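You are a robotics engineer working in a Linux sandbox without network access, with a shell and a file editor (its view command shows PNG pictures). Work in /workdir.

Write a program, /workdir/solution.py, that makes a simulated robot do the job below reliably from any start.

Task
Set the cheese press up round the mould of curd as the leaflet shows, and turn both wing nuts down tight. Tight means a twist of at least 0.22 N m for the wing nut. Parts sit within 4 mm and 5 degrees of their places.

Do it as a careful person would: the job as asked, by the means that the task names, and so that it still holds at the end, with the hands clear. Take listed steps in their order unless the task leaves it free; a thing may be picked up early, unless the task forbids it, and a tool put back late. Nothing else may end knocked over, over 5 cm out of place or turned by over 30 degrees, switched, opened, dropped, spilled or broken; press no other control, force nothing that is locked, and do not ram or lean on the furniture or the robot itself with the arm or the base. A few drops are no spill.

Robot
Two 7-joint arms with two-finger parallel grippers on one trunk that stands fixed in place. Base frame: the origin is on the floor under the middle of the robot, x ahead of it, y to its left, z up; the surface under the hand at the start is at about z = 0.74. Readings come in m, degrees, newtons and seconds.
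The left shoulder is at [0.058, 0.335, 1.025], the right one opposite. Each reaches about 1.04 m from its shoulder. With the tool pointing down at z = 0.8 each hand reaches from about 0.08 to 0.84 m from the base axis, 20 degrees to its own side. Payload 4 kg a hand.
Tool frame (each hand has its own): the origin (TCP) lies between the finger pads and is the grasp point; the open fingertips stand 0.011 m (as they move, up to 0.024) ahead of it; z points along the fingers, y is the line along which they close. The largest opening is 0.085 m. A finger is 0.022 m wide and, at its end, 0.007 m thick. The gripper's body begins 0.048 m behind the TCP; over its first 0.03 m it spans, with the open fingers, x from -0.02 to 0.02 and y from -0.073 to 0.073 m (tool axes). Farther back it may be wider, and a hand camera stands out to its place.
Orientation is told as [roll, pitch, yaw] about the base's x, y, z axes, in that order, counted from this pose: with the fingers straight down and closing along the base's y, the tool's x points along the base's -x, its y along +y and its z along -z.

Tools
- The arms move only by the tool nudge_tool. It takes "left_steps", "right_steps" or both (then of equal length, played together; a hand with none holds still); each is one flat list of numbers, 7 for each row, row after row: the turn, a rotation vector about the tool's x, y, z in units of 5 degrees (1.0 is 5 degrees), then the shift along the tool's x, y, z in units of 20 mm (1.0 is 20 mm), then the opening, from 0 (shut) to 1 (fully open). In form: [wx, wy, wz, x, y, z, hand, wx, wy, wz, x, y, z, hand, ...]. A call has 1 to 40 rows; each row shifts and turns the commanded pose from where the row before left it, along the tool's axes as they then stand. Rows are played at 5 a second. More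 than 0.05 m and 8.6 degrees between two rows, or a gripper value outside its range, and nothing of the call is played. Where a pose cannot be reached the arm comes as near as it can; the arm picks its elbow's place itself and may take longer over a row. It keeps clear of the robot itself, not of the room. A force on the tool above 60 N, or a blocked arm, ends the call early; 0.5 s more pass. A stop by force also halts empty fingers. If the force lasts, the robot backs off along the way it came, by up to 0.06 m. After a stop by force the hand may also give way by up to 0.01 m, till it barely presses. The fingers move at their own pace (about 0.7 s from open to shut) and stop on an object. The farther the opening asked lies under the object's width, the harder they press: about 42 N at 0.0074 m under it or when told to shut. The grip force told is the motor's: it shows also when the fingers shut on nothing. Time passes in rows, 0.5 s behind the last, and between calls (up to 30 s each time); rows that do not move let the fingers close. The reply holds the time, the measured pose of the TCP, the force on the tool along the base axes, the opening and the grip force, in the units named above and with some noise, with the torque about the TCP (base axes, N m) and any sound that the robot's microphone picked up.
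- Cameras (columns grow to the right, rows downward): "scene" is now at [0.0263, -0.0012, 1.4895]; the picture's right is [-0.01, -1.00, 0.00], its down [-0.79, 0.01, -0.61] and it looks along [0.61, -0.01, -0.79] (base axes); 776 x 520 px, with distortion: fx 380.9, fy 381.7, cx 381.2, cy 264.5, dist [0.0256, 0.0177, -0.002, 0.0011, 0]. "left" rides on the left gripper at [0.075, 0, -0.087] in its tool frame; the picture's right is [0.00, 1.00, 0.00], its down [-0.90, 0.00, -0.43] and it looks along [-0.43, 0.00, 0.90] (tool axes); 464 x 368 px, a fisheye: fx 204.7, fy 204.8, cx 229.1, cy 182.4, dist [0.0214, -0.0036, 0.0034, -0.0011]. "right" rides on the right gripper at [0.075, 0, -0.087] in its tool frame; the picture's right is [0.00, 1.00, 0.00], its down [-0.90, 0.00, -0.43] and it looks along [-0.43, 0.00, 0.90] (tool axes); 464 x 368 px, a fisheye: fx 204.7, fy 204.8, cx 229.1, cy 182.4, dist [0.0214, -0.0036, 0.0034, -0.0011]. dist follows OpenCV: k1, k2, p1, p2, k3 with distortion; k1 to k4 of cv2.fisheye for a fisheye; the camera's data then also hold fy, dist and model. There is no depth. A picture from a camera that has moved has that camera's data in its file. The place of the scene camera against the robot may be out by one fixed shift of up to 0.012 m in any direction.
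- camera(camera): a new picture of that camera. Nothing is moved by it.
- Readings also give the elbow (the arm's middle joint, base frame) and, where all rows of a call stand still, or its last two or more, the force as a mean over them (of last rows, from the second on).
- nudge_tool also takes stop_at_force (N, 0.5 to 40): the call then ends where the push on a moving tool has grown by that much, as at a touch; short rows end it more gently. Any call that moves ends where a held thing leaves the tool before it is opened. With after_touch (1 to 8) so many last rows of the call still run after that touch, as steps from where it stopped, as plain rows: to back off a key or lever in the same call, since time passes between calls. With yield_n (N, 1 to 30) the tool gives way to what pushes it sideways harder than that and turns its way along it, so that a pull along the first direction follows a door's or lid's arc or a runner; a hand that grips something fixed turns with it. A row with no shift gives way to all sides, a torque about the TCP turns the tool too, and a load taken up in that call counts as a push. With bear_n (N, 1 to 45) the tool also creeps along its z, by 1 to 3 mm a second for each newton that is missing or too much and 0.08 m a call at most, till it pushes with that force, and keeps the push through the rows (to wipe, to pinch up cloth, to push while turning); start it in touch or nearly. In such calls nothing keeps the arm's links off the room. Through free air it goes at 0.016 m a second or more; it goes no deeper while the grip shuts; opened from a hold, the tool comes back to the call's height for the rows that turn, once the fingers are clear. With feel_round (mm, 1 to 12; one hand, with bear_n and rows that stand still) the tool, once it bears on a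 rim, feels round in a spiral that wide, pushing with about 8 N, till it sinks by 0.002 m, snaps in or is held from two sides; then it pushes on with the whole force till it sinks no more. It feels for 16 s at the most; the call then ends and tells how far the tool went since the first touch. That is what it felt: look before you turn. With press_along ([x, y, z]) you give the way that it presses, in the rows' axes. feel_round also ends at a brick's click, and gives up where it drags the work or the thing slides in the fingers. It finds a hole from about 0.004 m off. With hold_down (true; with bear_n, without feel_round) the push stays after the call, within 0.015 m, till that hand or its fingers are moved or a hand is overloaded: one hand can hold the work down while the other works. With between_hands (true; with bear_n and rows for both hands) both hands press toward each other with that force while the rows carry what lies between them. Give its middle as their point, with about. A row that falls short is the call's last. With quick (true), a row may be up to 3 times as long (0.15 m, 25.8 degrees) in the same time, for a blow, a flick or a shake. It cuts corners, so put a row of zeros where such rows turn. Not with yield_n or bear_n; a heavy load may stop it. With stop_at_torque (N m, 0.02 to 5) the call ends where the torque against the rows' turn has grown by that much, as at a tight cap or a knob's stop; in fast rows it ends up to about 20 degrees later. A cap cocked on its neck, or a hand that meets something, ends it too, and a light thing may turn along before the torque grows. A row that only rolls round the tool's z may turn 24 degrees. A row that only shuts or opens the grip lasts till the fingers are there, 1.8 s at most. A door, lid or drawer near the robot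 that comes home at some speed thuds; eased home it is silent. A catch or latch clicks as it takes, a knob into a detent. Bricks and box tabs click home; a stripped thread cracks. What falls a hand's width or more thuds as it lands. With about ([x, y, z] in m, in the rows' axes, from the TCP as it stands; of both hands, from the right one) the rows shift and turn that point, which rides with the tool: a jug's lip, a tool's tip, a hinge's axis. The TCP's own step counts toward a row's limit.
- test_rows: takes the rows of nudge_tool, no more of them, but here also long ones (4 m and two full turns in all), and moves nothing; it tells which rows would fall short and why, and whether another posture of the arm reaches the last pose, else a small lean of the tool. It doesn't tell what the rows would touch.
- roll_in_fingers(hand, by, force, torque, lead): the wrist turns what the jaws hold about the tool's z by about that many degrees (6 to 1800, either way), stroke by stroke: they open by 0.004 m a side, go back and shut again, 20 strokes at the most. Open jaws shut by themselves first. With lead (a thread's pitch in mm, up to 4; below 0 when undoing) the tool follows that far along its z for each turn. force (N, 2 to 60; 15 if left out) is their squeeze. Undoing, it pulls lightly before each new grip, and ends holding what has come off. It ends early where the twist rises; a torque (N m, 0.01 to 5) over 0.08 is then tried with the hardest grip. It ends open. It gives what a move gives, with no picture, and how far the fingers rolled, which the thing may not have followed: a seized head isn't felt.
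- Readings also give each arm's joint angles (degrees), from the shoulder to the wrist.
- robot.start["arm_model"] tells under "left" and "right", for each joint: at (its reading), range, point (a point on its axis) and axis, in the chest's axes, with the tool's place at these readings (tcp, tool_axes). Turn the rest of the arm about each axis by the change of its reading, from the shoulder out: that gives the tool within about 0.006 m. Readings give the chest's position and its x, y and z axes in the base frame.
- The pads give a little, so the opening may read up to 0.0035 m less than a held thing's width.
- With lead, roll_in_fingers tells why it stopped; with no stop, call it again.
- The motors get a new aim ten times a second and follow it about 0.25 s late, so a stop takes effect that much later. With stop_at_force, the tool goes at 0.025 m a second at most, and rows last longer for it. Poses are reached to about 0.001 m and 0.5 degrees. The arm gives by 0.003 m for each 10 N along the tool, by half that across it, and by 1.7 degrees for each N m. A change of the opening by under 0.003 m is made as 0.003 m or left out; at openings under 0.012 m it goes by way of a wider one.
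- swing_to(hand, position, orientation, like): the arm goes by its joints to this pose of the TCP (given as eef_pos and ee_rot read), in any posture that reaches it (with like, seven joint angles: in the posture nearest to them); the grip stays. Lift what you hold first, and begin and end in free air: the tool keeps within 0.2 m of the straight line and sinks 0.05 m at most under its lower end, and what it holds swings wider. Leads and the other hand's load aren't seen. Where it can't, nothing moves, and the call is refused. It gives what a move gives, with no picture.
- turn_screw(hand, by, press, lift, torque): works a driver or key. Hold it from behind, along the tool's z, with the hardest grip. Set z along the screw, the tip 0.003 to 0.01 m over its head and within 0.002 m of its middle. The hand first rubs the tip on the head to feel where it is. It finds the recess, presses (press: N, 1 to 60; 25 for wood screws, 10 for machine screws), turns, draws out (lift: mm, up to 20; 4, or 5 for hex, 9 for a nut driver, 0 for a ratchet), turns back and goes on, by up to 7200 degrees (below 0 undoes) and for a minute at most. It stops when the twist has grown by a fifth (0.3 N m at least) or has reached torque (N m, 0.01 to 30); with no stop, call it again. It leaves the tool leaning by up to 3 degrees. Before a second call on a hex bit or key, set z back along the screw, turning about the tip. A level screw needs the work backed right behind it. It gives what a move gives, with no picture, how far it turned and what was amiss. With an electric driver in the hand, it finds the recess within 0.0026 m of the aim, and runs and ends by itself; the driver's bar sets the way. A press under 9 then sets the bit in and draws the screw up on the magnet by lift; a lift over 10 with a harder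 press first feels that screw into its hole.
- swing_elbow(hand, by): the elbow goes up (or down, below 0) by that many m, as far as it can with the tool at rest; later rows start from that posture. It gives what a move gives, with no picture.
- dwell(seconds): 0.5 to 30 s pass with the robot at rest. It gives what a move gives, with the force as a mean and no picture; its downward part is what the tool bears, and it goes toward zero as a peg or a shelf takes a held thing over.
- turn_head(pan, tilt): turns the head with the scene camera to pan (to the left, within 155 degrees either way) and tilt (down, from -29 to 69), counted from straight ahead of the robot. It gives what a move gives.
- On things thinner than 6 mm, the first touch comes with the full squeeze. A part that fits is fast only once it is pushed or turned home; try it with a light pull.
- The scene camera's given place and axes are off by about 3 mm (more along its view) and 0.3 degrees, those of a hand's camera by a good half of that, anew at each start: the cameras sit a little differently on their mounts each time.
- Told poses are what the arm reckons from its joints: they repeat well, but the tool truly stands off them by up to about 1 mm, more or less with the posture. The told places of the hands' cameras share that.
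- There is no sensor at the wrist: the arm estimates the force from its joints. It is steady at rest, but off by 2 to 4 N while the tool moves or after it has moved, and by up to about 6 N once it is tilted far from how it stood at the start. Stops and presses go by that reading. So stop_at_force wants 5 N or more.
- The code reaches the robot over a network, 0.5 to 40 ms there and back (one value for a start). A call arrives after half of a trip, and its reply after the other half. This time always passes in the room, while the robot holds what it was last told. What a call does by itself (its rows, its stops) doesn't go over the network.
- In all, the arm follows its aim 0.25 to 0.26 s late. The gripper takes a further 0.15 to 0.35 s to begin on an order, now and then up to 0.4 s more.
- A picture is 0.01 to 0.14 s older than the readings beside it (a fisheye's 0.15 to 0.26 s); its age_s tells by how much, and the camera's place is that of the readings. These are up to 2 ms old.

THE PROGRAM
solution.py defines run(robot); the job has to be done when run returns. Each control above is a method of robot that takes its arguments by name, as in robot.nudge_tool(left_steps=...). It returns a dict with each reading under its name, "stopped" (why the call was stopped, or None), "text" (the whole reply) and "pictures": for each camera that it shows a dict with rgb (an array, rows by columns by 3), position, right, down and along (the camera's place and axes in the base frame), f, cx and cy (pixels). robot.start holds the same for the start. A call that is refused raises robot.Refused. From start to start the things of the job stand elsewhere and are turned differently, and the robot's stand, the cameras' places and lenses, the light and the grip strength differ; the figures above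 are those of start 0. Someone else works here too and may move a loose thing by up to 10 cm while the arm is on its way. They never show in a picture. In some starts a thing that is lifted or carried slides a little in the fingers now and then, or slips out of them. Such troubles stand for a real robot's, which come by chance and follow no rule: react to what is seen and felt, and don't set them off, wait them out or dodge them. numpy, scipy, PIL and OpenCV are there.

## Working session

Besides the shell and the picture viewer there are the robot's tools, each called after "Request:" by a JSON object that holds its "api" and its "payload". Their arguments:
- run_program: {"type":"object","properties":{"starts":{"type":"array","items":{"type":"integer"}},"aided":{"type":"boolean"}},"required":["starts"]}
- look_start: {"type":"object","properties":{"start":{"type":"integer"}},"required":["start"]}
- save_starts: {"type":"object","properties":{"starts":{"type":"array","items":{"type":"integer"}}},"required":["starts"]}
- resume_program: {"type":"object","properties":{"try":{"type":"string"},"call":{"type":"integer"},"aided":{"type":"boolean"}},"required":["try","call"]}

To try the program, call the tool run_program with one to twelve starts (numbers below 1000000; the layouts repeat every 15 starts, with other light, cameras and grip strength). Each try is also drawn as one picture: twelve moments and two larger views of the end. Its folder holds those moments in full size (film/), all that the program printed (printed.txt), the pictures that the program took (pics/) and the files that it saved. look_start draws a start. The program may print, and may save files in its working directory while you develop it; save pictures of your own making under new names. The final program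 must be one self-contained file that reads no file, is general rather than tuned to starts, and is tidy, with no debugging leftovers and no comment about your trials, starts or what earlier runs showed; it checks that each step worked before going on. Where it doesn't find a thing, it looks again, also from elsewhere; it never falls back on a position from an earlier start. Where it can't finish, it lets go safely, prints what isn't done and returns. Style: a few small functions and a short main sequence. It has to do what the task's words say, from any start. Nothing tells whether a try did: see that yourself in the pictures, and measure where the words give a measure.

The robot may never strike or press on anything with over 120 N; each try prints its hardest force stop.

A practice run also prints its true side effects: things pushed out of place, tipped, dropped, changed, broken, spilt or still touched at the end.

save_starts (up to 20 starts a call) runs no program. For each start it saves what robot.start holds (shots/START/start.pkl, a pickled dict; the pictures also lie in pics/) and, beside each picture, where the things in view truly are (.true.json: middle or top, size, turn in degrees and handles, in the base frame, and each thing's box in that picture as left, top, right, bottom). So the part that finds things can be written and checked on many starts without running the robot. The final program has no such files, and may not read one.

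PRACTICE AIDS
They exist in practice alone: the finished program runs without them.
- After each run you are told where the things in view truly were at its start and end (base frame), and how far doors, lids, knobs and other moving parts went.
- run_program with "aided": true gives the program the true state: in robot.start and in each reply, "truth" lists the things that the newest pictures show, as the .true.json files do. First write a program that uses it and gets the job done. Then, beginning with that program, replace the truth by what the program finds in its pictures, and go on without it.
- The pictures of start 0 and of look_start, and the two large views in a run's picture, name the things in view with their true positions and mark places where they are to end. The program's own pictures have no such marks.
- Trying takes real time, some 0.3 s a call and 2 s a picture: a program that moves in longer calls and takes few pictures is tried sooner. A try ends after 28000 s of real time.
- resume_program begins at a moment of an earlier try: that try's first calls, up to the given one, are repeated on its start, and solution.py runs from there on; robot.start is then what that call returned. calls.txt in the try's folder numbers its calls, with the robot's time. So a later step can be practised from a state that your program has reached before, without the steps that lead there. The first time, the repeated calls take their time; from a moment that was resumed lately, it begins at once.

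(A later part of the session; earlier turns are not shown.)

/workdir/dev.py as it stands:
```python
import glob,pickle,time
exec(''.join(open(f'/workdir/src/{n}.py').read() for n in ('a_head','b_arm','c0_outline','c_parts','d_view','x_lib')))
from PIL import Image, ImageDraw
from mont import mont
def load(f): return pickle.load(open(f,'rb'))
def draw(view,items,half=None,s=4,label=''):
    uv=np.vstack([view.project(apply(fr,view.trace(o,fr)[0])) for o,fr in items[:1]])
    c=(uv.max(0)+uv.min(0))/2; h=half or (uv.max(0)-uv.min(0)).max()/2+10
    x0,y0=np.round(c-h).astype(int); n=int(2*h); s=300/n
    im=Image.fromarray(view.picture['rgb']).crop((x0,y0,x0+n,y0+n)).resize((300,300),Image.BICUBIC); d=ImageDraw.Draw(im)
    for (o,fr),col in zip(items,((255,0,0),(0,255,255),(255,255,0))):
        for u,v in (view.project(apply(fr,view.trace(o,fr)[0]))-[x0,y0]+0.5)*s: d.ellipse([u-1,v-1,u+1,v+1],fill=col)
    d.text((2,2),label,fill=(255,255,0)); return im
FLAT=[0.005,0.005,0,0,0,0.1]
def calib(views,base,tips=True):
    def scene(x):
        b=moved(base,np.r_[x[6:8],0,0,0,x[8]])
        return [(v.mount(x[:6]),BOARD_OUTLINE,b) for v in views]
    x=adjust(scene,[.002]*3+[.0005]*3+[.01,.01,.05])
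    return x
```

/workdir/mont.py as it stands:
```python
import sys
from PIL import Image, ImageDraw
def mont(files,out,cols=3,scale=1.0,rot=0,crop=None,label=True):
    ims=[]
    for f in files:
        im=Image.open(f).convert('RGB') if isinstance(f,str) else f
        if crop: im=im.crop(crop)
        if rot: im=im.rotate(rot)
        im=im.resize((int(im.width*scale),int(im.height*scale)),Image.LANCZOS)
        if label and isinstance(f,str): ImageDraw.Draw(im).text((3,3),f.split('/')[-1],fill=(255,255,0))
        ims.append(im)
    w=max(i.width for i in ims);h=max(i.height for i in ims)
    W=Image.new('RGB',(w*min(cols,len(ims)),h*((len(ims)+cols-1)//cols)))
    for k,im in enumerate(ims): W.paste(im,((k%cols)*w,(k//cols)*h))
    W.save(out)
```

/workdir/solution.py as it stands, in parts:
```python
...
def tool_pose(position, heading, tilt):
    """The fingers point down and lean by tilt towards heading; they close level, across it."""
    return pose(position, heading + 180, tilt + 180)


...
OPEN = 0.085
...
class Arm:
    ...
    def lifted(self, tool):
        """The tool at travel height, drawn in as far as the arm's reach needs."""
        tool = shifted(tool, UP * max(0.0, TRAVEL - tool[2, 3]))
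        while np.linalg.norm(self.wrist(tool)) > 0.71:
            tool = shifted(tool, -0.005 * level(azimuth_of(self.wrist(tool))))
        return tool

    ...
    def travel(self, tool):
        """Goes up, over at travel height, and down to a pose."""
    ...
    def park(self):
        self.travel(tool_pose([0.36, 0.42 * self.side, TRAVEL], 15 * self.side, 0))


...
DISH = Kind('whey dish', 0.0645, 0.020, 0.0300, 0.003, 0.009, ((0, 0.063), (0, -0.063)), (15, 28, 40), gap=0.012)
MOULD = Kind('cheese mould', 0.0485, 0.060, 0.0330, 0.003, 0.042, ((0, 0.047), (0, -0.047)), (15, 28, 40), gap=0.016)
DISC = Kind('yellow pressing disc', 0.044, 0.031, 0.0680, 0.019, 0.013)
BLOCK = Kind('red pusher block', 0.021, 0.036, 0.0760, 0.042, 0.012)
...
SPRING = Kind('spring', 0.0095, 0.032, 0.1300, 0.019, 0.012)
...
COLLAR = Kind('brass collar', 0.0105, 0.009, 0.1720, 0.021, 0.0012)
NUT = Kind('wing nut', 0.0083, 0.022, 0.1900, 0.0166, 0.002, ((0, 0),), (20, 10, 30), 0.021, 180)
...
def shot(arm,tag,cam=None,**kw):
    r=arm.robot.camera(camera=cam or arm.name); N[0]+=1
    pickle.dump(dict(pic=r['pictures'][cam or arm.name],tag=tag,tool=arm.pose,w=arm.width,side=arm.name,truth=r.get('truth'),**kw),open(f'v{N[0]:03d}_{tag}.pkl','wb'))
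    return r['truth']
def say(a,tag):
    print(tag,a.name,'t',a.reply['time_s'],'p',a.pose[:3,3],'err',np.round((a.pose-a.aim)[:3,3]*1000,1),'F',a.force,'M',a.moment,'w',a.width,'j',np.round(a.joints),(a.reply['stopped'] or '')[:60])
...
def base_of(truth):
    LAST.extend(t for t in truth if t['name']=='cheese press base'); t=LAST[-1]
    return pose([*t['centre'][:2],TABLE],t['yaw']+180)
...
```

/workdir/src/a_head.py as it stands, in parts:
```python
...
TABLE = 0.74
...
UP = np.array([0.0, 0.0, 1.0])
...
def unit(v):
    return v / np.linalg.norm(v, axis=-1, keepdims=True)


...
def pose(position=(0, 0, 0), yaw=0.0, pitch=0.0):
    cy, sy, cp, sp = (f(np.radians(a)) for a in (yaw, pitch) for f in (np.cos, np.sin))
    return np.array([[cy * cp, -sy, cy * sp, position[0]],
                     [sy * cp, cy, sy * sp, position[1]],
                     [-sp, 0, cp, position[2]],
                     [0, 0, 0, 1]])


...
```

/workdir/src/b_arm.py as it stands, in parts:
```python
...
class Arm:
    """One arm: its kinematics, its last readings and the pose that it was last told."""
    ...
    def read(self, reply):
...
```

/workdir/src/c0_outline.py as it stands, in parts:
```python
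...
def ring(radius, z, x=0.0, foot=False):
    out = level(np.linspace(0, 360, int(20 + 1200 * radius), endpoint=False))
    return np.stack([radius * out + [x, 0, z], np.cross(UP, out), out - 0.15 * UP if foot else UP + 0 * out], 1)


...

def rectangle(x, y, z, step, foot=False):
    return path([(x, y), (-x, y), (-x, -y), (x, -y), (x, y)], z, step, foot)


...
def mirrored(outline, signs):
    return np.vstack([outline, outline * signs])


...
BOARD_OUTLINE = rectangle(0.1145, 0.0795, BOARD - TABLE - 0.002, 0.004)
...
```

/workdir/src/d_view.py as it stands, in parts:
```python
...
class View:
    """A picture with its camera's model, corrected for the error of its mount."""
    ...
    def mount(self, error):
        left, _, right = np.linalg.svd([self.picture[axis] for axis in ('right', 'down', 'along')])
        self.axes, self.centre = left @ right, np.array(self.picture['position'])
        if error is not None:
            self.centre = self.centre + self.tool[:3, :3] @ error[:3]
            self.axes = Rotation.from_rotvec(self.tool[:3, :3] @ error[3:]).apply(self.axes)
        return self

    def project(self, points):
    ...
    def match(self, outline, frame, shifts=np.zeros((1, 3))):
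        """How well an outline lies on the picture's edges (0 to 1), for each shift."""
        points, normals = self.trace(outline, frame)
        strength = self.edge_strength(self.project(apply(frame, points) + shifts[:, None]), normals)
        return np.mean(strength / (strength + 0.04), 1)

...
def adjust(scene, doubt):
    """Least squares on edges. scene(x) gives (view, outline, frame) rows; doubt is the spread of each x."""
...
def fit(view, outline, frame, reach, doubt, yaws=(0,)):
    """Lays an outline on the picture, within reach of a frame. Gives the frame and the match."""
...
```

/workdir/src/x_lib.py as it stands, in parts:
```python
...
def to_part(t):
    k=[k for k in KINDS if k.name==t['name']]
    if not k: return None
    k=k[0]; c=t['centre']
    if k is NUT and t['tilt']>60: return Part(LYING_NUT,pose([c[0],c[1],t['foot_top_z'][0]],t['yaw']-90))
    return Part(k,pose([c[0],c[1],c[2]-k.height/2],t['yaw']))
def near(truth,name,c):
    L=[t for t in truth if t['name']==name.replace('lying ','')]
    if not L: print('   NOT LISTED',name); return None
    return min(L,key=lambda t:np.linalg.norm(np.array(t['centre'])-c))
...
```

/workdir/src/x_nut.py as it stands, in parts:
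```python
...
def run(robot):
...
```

```bash
cd /workdir; python3 - <<'E'
s=open('src/c0_outline.py').read()
s=s.replace('''def rectangle(''','''def line(start, end, face, count):
    start, end = np.array(start), np.array(end)
    return np.array([(point, unit(end - start), face) for point in np.linspace(start, end, count + 2)[1:-1]])


def rectangle(''')
s+='''PAD_EDGES = np.array([[(9, 43, 11.4), (-11, 43, 11.4)], [(-11, 43, 10.4), (-11, 43, -21.6)],
                      [(11, 44, 9.4), (11, 44, -22.6)], [(11, 49.6, -0.6), (11, 49.6, -22.6)],
                      [(11, 44, -26.4), (11, 49.6, -26.4)], [(11, 43, 8), (11, 49.6, 8)]]) / 1000
OPEN_PADS_OUTLINE = mirrored(np.vstack([line(*edge, -UP, 16) for edge in PAD_EDGES]), [1, -1, 1])
'''
open('src/c0_outline.py','w').write(s)
s=open('src/d_view.py').read()
s+='''

def mount_error_of(picture, tool):
    """How far a hand's camera sits off its told place, from where it sees the open finger pads."""
    view = View(picture, tool)
    shifts = np.mgrid[-5:5.1:0.5, -5:5.1:0.5, -7:7.1:1].reshape(3, -1).T / 1000
    rough = np.r_[-shifts[view.match(OPEN_PADS_OUTLINE, tool, shifts @ tool[:3, :3].T).argmax()], 0, 0, 0]
    return rough + adjust(lambda x: [(view.mount(rough + x), OPEN_PADS_OUTLINE, tool)], [0.002] * 6)
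'''
open('src/d_view.py','w').write(s)
E
cat > t5.py <<'E'
exec(open('dev.py').read())
import json
class R: pass
rows=[]
for s in range(55):
    r=R(); r.start=pickle.load(open(f'shots/{s}/start.pkl','rb'))
    for side in ('left','right'):
        a=Arm(r,side); pic=r.start['pictures'][side]; e=mount_error_of(pic,a.pose); v=View(pic,a.pose,e)
        T=json.load(open(f'shots/{s}/pics/000_{side}.true.json'))['things']
        for t in T:
            if t['name']=='cheese press base': o,fr,d=BOARD_OUTLINE,pose([*t['centre'][:2],TABLE],t['yaw']),FLAT
            elif t['name'] in (DISC.name,MOULD.name,BLOCK.name,DISH.name): p=to_part(t); p.frame[2,3]=TABLE; o,fr,d=p.kind.outline,p.frame,[.005,.005,0,0,0,0]
            else: continue
            uv=v.project(fr[:3,3])
            if np.hypot(*(uv-[232,150]))>110: continue
            f,m=fit(v,o,fr,0.004,d)
            rows.append((t['name'],side,m,*((f-fr)[:2,3]*1000),*(v.project(f[:3,3])-uv)))
for n in sorted(set(r[0] for r in rows)):
    for side in ('left','right'):
        X=np.array([r[2:] for r in rows if r[0]==n and r[1]==side])
        if len(X): print(n,side,len(X),'match,dx,dy,du,dv',np.median(X,0).round(2),X.std(0).round(2))
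E
time python3 t5.py
```

```text
cheese mould right 31 match,dx,dy,du,dv [ 0.68  0.53 -0.29 -0.13  0.14] [0.07 1.24 0.9  0.37 0.39]
cheese press base left 26 match,dx,dy,du,dv [ 0.62  0.03  0.02 -0.    0.01] [0.06 1.29 1.26 0.53 0.5 ]
cheese press base right 43 match,dx,dy,du,dv [ 0.66 -0.67 -0.03  0.05 -0.26] [0.05 1.38 0.79 0.33 0.54]
red pusher block left 4 match,dx,dy,du,dv [0.61 0.2  0.68 0.3  0.05] [0.02 0.44 0.77 0.34 0.21]
red pusher block right 40 match,dx,dy,du,dv [ 0.59 -0.9  -0.2  -0.05 -0.38] [0.09 1.83 1.25 0.46 0.67]
whey dish left 50 match,dx,dy,du,dv [ 0.5  -0.91 -1.99 -0.85 -0.29] [0.05 2.61 2.08 0.87 0.88]
yellow pressing disc left 55 match,dx,dy,du,dv [ 0.64  0.58 -0.18 -0.1   0.27] [0.03 1.11 0.82 0.36 0.5 ]
real	0m40.212s
user	0m37.635s
sys	0m3.296s
```

```bash
cd /workdir; cat >> dev.py <<'E'
class R: pass
_cal={}
def mount(run,side):
    s=int(run.split('start')[1].split('/')[0])
    if (s,side) not in _cal:
        r=R(); r.start=pickle.load(open(f'/workdir/shots/{s}/start.pkl','rb')); a=Arm(r,side); _cal[s,side]=mount_error_of(r.start['pictures'][side],a.pose)
    return _cal[s,side]
def view_of(f):
    d=load(f); return View(d['pic'],d['tool'],mount(f,d['side'])),d
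def ortho(v,c,z,half,n=500,g=0.6):
    s=np.linspace(half,-half,n); X,Y=np.meshgrid(s,s,indexing='ij')
    im=cv2.remap(v.rgb,*[a.astype('float32') for a in np.moveaxis(v.project(np.stack([X+c[0],Y+c[1],0*X+z],-1)),-1,0)],cv2.INTER_CUBIC)
    return Image.fromarray((255*np.clip(im/255,0,1)**g).astype('uint8'))
E
cat > t6.py <<'E'
exec(open('dev.py').read())
ims=[]
for f in ['runs/010_start1/v008_pick_dish.pkl','runs/010_start0/v008_pick_dish.pkl','runs/010_start1/v011_set_dish.pkl','runs/010_start0/v011_set_dish.pkl','runs/010_start1/v020_pick_block.pkl','runs/010_start1/v015_set_mould.pkl']:
    v,d=view_of(f); t=near(d['truth'],DISH.name,np.zeros(3)); print(t, v.centre)
    im=ortho(v,t['centre'],t['foot_top_z'][1],0.08,640); dr=ImageDraw.Draw(im)
    for r in (50,55,60,65,70):
        for a in range(0,360,15): dr.point((320+4*r*np.cos(np.radians(a)),320+4*r*np.sin(np.radians(a))),fill=(255,0,0)); dr.ellipse((319+4*r*np.cos(np.radians(a)),319+4*r*np.sin(np.radians(a)),321+4*r*np.cos(np.radians(a)),321+4*r*np.sin(np.radians(a))),fill=(255,0,0))
    ims.append(im)
mont(ims,'pics/a.png',3)
E
python3 t6.py
```

```text
{'name': 'whey dish', 'centre': [0.681, 0.247, 0.75], 'size': [0.129, 0.129, 0.02], 'yaw': -96.0, 'tilt': 0, 'foot_top_z': [0.74, 0.76]} [0.7428 0.2562 0.964 ]
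{'name': 'whey dish', 'centre': [0.64, 0.205, 0.75], 'size': [0.129, 0.129, 0.02], 'yaw': 88.0, 'tilt': 0, 'foot_top_z': [0.74, 0.76]} [0.7021 0.2004 0.9637]
{'name': 'whey dish', 'centre': [0.611, 0.001, 0.78], 'size': [0.129, 0.129, 0.02], 'yaw': -117.0, 'tilt': 0, 'foot_top_z': [0.77, 0.79]} [ 0.6701 -0.0134  0.9978]
{'name': 'whey dish', 'centre': [0.611, 0.0, 0.78], 'size': [0.129, 0.129, 0.02], 'yaw': 76.0, 'tilt': 0, 'foot_top_z': [0.77, 0.79]} [ 0.671  -0.0145  0.9984]
{'name': 'whey dish', 'centre': [0.611, 0.001, 0.78], 'size': [0.129, 0.129, 0.02], 'yaw': -117.0, 'tilt': 0, 'foot_top_z': [0.77, 0.79]} [0.4865 0.0998 0.9591]
{'name': 'whey dish', 'centre': [0.611, 0.001, 0.78], 'size': [0.129, 0.129, 0.02], 'yaw': -117.0, 'tilt': 0, 'foot_top_z': [0.77, 0.79]} [0.5653 0.0258 1.0209]
```

View /workdir/pics/a.png

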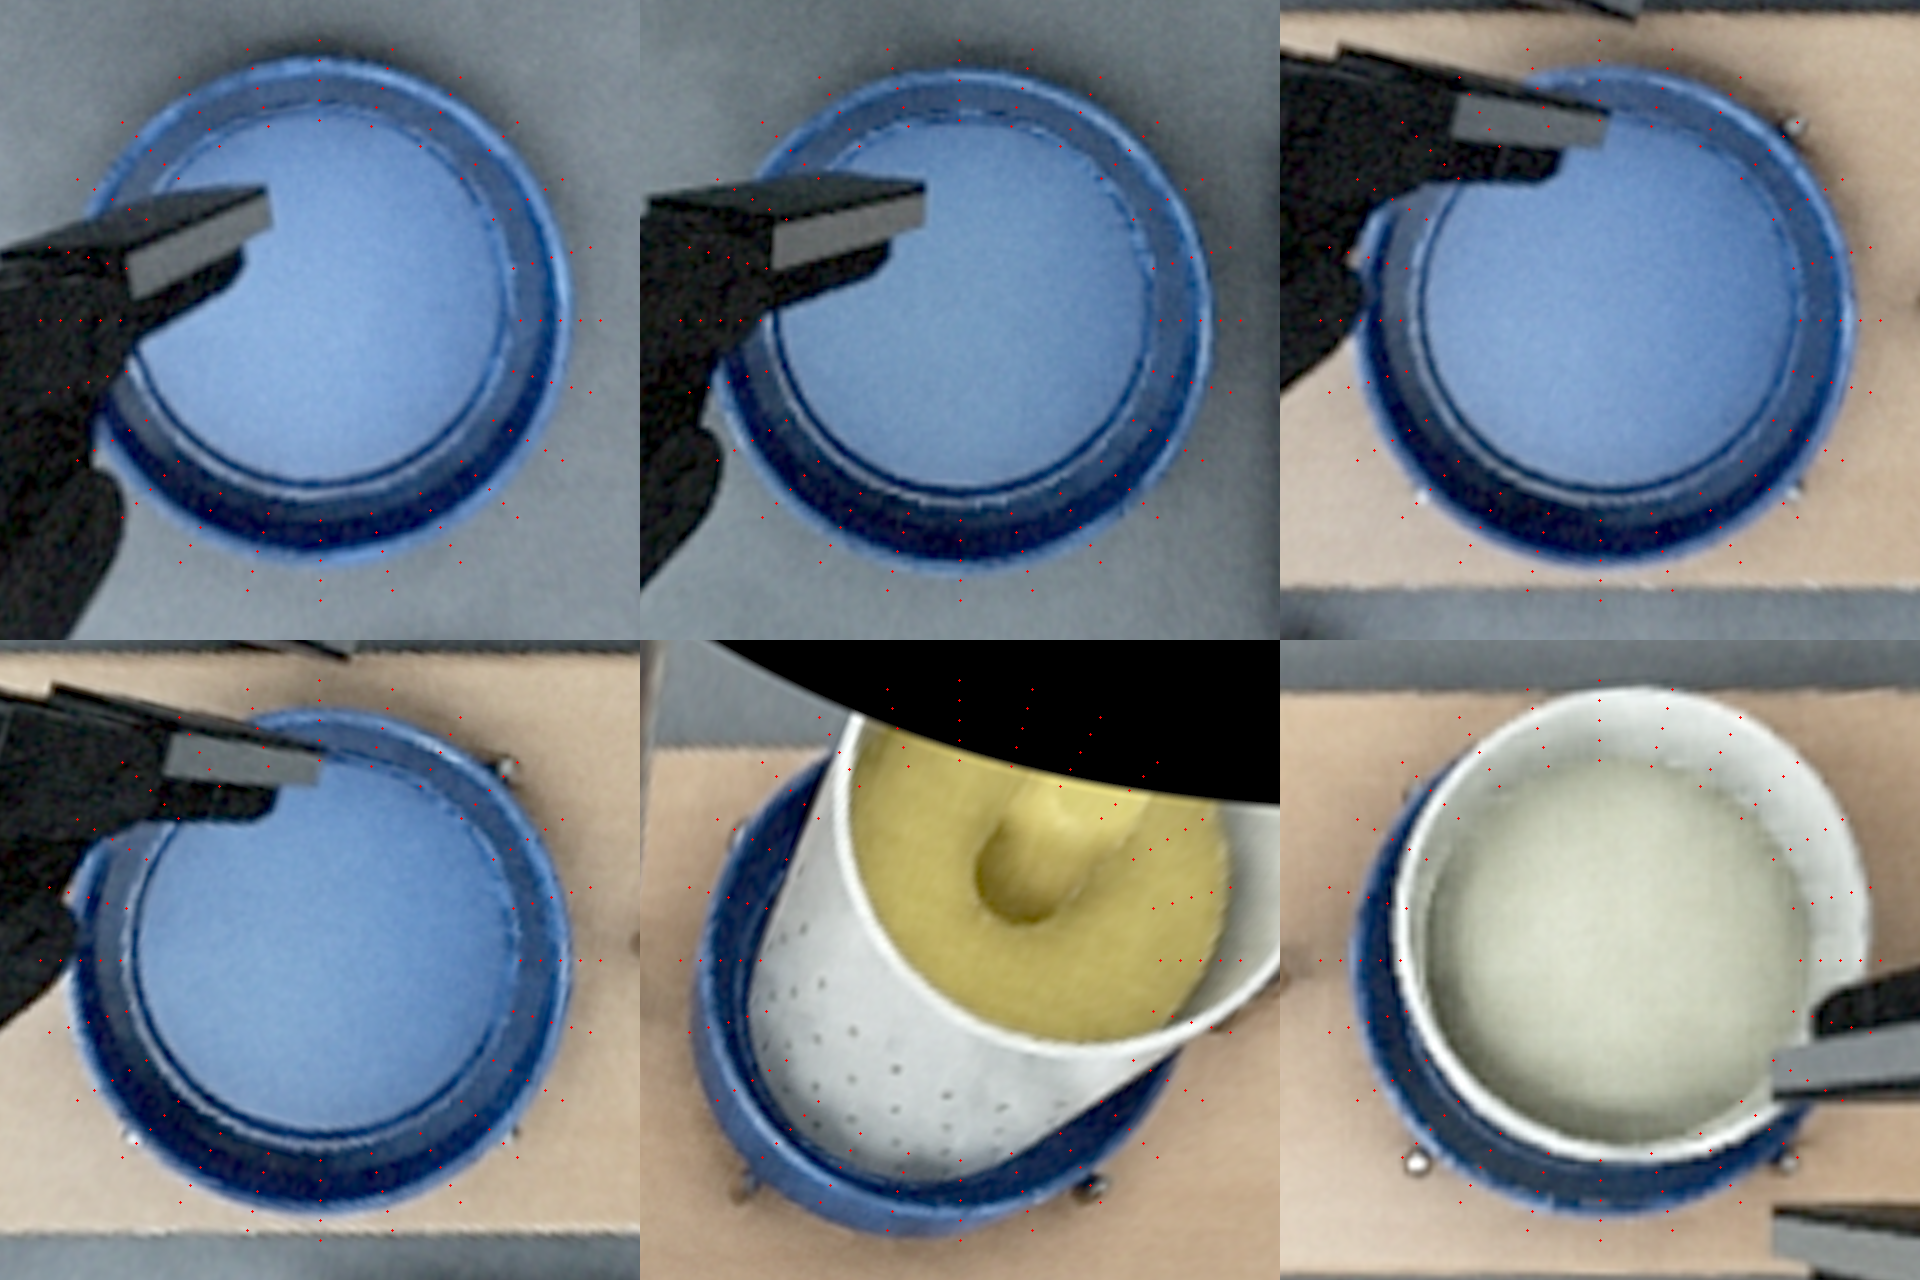

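```bash
cd /workdir; cat > t6.py <<'E'
exec(open('dev.py').read())
def prof(v,fr,z,rs):
    return np.array([v.match(ring(r,z),fr)[0] for r in rs])
def peaks(rs,p): return [(round(r*1000,1),round(x,2)) for r,x,a,b in zip(rs[1:],p[1:],p,p[2:]) if x>a and x>=b and x>0.3]
G=lambda *g:sum([sorted(glob.glob('runs/010_start*/*'+x+'.pkl')) for x in g],[])
for kind,o,fs,zs in ((DISH,ring(.0625,.02),G('pick_dish','set_dish'),(.02,.007)),(MOULD,ring(.0485,.06),G('pick_mould','set_mould','set_disc'),(.06,)),(DISC,DISC.outline,G('pick_disc','set_disc','put_block'),(.008,.031)),(BLOCK,BLOCK.outline,G('pick_block','set_block'),(.036,)),(SPRING,SPRING.outline,G('pick_spring','set_spring'),(.032,)),(COLLAR,COLLAR.outline,G('pick_collar','set_collar'),(.009,)),(NUT,NUT.outline,G('051_pick_nut','058_pick_nut','set_nut','stood'),(.0115,))):
    for f in fs:
        v,d=view_of(f); t=near(d['truth'],kind.name,d['tool'][:3,3])
        if not t: continue
        p=to_part(t); p.frame[2,3]=t['foot_top_z'][0]
        fr,m=fit(v,o,p.frame,0.003,[.003,.003,0,0,0,.1 if kind is NUT else 0])
        rs=np.arange(0.002,kind.radius+0.005,0.0001)
        print(kind.name,f[-22:],np.round((fr-p.frame)[:2,3]*1000,1),round(m,2),*[peaks(rs,prof(v,fr,z,rs)) for z in zs])
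E
python3 t6.py | sed 's/np.float..(\([0-9.]*\))/\1/g'
```

```text
whey dish rt0/v008_pick_dish.pkl [2.  0.2] 0.59 [(44.8, 0.46), (46.4, 0.51), (46.7, 0.52), (46.9, 0.52), (49.9, 0.51), (58.1, 0.33), (61.4, 0.64), (61.6, 0.64), (64.2, 0.41), (65.9, 0.32)] [(50.0, 0.55), (50.4, 0.52), (50.9, 0.52), (52.4, 0.42), (52.7, 0.42), (54.2, 0.33), (55.5, 0.35), (55.9, 0.35), (56.6, 0.36), (61.4, 0.48), (65.8, 0.32), (67.5, 0.41), (68.3, 0.42), (68.5, 0.42), (69.2, 0.42)]
whey dish rt1/v008_pick_dish.pkl [3.2 2.7] 0.59 [(42.5, 0.32), (43.4, 0.34), (44.2, 0.32), (45.7, 0.46), (47.5, 0.51), (47.7, 0.51), (47.9, 0.5), (52.6, 0.31), (58.7, 0.41), (61.7, 0.62), (65.9, 0.37)] [(47.5, 0.37), (49.9, 0.53), (50.9, 0.46), (52.0, 0.38), (53.0, 0.36), (53.3, 0.37), (53.7, 0.36), (55.9, 0.32), (56.7, 0.33), (57.6, 0.31), (60.0, 0.32), (61.6, 0.44), (62.2, 0.45), (62.6, 0.45), (64.2, 0.35), (67.5, 0.47), (67.9, 0.48), (68.4, 0.49)]
whey dish art0/v011_set_dish.pkl [0.7 0.4] 0.66 [(44.5, 0.49), (45.8, 0.52), (46.4, 0.51), (47.1, 0.48), (47.5, 0.49), (47.9, 0.49), (48.4, 0.49), (49.1, 0.5), (49.6, 0.5), (59.9, 0.59), (62.2, 0.66)] [(48.5, 0.57), (48.9, 0.56), (49.4, 0.54), (49.7, 0.54), (50.1, 0.56), (52.0, 0.57), (52.4, 0.58), (53.9, 0.45), (54.1, 0.45), (59.9, 0.47), (60.1, 0.47), (61.0, 0.46), (62.9, 0.35), (64.0, 0.4), (64.2, 0.4), (65.0, 0.38), (66.6, 0.48), (67.5, 0.51), (67.7, 0.51), (68.5, 0.51), (69.2, 0.52)]
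whey dish art1/v011_set_dish.pkl [1.4 1.6] 0.62 [(40.8, 0.36), (42.2, 0.41), (42.4, 0.42), (42.9, 0.4), (43.3, 0.42), (44.0, 0.43), (44.2, 0.45), (45.0, 0.42), (45.7, 0.44), (46.1, 0.46), (46.6, 0.48), (47.0, 0.47), (47.5, 0.48), (49.2, 0.38), (53.0, 0.38), (57.2, 0.35), (60.0, 0.53), (61.6, 0.62), (62.0, 0.61), (62.6, 0.61), (65.1, 0.43), (65.9, 0.36)] [(45.0, 0.32), (46.0, 0.36), (46.8, 0.34), (48.3, 0.46), (48.7, 0.47), (49.3, 0.49), (50.3, 0.55), (52.7, 0.43), (53.1, 0.42), (54.7, 0.35), (55.0, 0.36), (55.5, 0.38), (55.9, 0.38), (60.0, 0.34), (62.2, 0.45), (62.5, 0.45), (63.4, 0.46), (64.2, 0.45), (66.8, 0.52), (67.6, 0.53), (68.0, 0.53), (68.4, 0.53)]
cheese mould t0/v012_pick_mould.pkl [-0.9 -1.4] 0.75 [(37.7, 0.34), (38.5, 0.35), (38.8, 0.35), (40.3, 0.36), (40.7, 0.36), (41.7, 0.33), (45.1, 0.54), (46.0, 0.51), (48.7, 0.75)]
cheese mould t1/v012_pick_mould.pkl [0.5 0. ] 0.74 [(45.0, 0.65), (45.2, 0.65), (46.2, 0.52), (48.2, 0.75)]
cheese mould rt0/v015_set_mould.pkl [-0.6 -1.8] 0.76 [(35.0, 0.4), (35.4, 0.4), (35.7, 0.4), (37.6, 0.35), (38.4, 0.34), (40.0, 0.32), (40.6, 0.33), (41.2, 0.33), (41.6, 0.33), (44.1, 0.5), (44.6, 0.51), (47.5, 0.74), (48.3, 0.77), (51.3, 0.33), (51.5, 0.33), (51.7, 0.34)]
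cheese mould rt1/v015_set_mould.pkl [-1.  -0.9] 0.78 [(33.3, 0.33), (34.2, 0.35), (35.1, 0.36), (36.7, 0.37), (40.8, 0.35), (41.2, 0.37), (41.9, 0.38), (43.3, 0.38), (45.5, 0.55), (46.5, 0.52), (48.4, 0.78), (51.6, 0.31)]
cheese mould art1/v019_set_disc.pkl [ 1.1 -0.1] 0.88 [(10.0, 0.58), (10.2, 0.58), (39.1, 0.35), (40.8, 0.44), (45.2, 0.82), (48.1, 0.89), (50.1, 0.61), (51.3, 0.65)]
yellow pressing disc rt1/v016_pick_disc.pkl [1.8 1.5] 0.71 [(10.0, 0.43), (12.5, 0.4), (44.2, 0.81), (46.7, 0.38)] [(9.3, 0.49), (10.2, 0.52), (39.5, 0.74)]
yellow pressing disc art1/v019_set_disc.pkl [0.3 0.2] 0.53 [(10.6, 0.6), (10.9, 0.61), (43.9, 0.51), (44.2, 0.51)] [(9.3, 0.58), (9.8, 0.61), (10.1, 0.61), (39.4, 0.45), (40.5, 0.38), (40.8, 0.39), (44.1, 0.71), (45.0, 0.78), (45.5, 0.81), (45.7, 0.81), (45.9, 0.81), (46.7, 0.76), (47.8, 0.8)]
yellow pressing disc rt1/v021_put_block.pkl [-0.  1.] 0.44 [(10.0, 0.61), (10.6, 0.62), (43.3, 0.38), (47.4, 0.57), (47.7, 0.57)] [(9.5, 0.6), (40.8, 0.45), (41.6, 0.49), (43.1, 0.55), (43.9, 0.56), (45.0, 0.61), (45.3, 0.62), (45.6, 0.62), (46.0, 0.63), (46.4, 0.63), (47.6, 0.6), (48.2, 0.58), (48.7, 0.6)]
red pusher block t1/v020_pick_block.pkl [0.3 1.4] 0.49 [(19.1, 0.41), (20.3, 0.53)]
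red pusher block rt1/v023_set_block.pkl [ 0.3 -0.3] 0.57 [(20.8, 0.58)]
spring 1/v028_pick_spring.pkl [0.7 0.4] 0.63 [(5.8, 0.83), (9.0, 0.48)]
spring 1/v032_pick_spring.pkl [2.1 0.4] 0.64 [(6.1, 0.85), (8.9, 0.49)]
spring t1/v031_set_spring.pkl [-0.   1.5] 0.58 [(4.1, 0.72), (5.1, 0.64), (6.0, 0.72), (6.3, 0.73), (6.5, 0.73), (9.3, 0.45)]
spring t1/v035_set_spring.pkl [0.4 0.5] 0.57 [(3.5, 0.48), (4.4, 0.49), (5.1, 0.44), (6.9, 0.69), (8.3, 0.4), (9.1, 0.51), (9.7, 0.52)]
brass collar 1/v040_pick_collar.pkl [-0.2  0.5] 0.73 [(4.4, 0.79), (10.2, 0.73)]
brass collar 1/v044_pick_collar.pkl [2.4 1.7] 0.62 [(4.6, 0.74), (10.8, 0.57), (11.3, 0.57)]
brass collar t1/v043_set_collar.pkl [-0.   0.2] 0.69 [(3.2, 0.82), (4.8, 0.73), (5.0, 0.73), (5.5, 0.73), (10.9, 0.66)]
brass collar t1/v047_set_collar.pkl [ 0.1 -0.7] 0.69 [(3.2, 0.64), (5.2, 0.69), (5.4, 0.69), (5.6, 0.69), (10.9, 0.7)]
wing nut art1/v051_pick_nut.pkl [1.9 0.3] 0.74 [(3.6, 0.85), (8.4, 0.73)]
wing nut art1/v058_pick_nut.pkl [ 2.6 -0.3] 0.76 [(4.0, 0.89), (8.1, 0.78)]
wing nut tart1/v054_set_nut.pkl [0.5 0.2] 0.62 [(2.4, 0.79), (4.8, 0.84), (7.7, 0.74), (10.9, 0.54)]
wing nut tart1/v061_set_nut.pkl [0.5 0.9] 0.45 [(2.4, 0.5), (4.9, 0.66), (5.1, 0.66), (8.8, 0.49)]
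wing nut _start1/v050_stood.pkl [0.2 2.1] 0.74 [(4.0, 0.85), (8.2, 0.75)]
wing nut _start1/v057_stood.pkl [-0.9  0.6] 0.76 [(4.0, 0.84), (8.3, 0.77)]
```

```bash
cd /workdir; cat > src/x_survey.py <<'E'
def run(robot):
    arms=[Arm(robot,'left'),Arm(robot,'right')]
    for a in arms: a.opening=OPEN; a.park()
    T=shot(arms[0],'scene','scene'); B=base_of(T+robot.start['truth'])
    for a in arms:
        a.travel(a.lifted(tool_pose([B[0,3]-0.09,B[1,3]+0.23*a.side,1.05],0,25))); a.read(robot.dwell(seconds=0.5)); say(a,'over'); shot(a,'over')
E
cat src/{a_head,b_arm,c0_outline,c_parts,d_view,x_lib,x_survey}.py > solution.py
```

```text
(no output)
```

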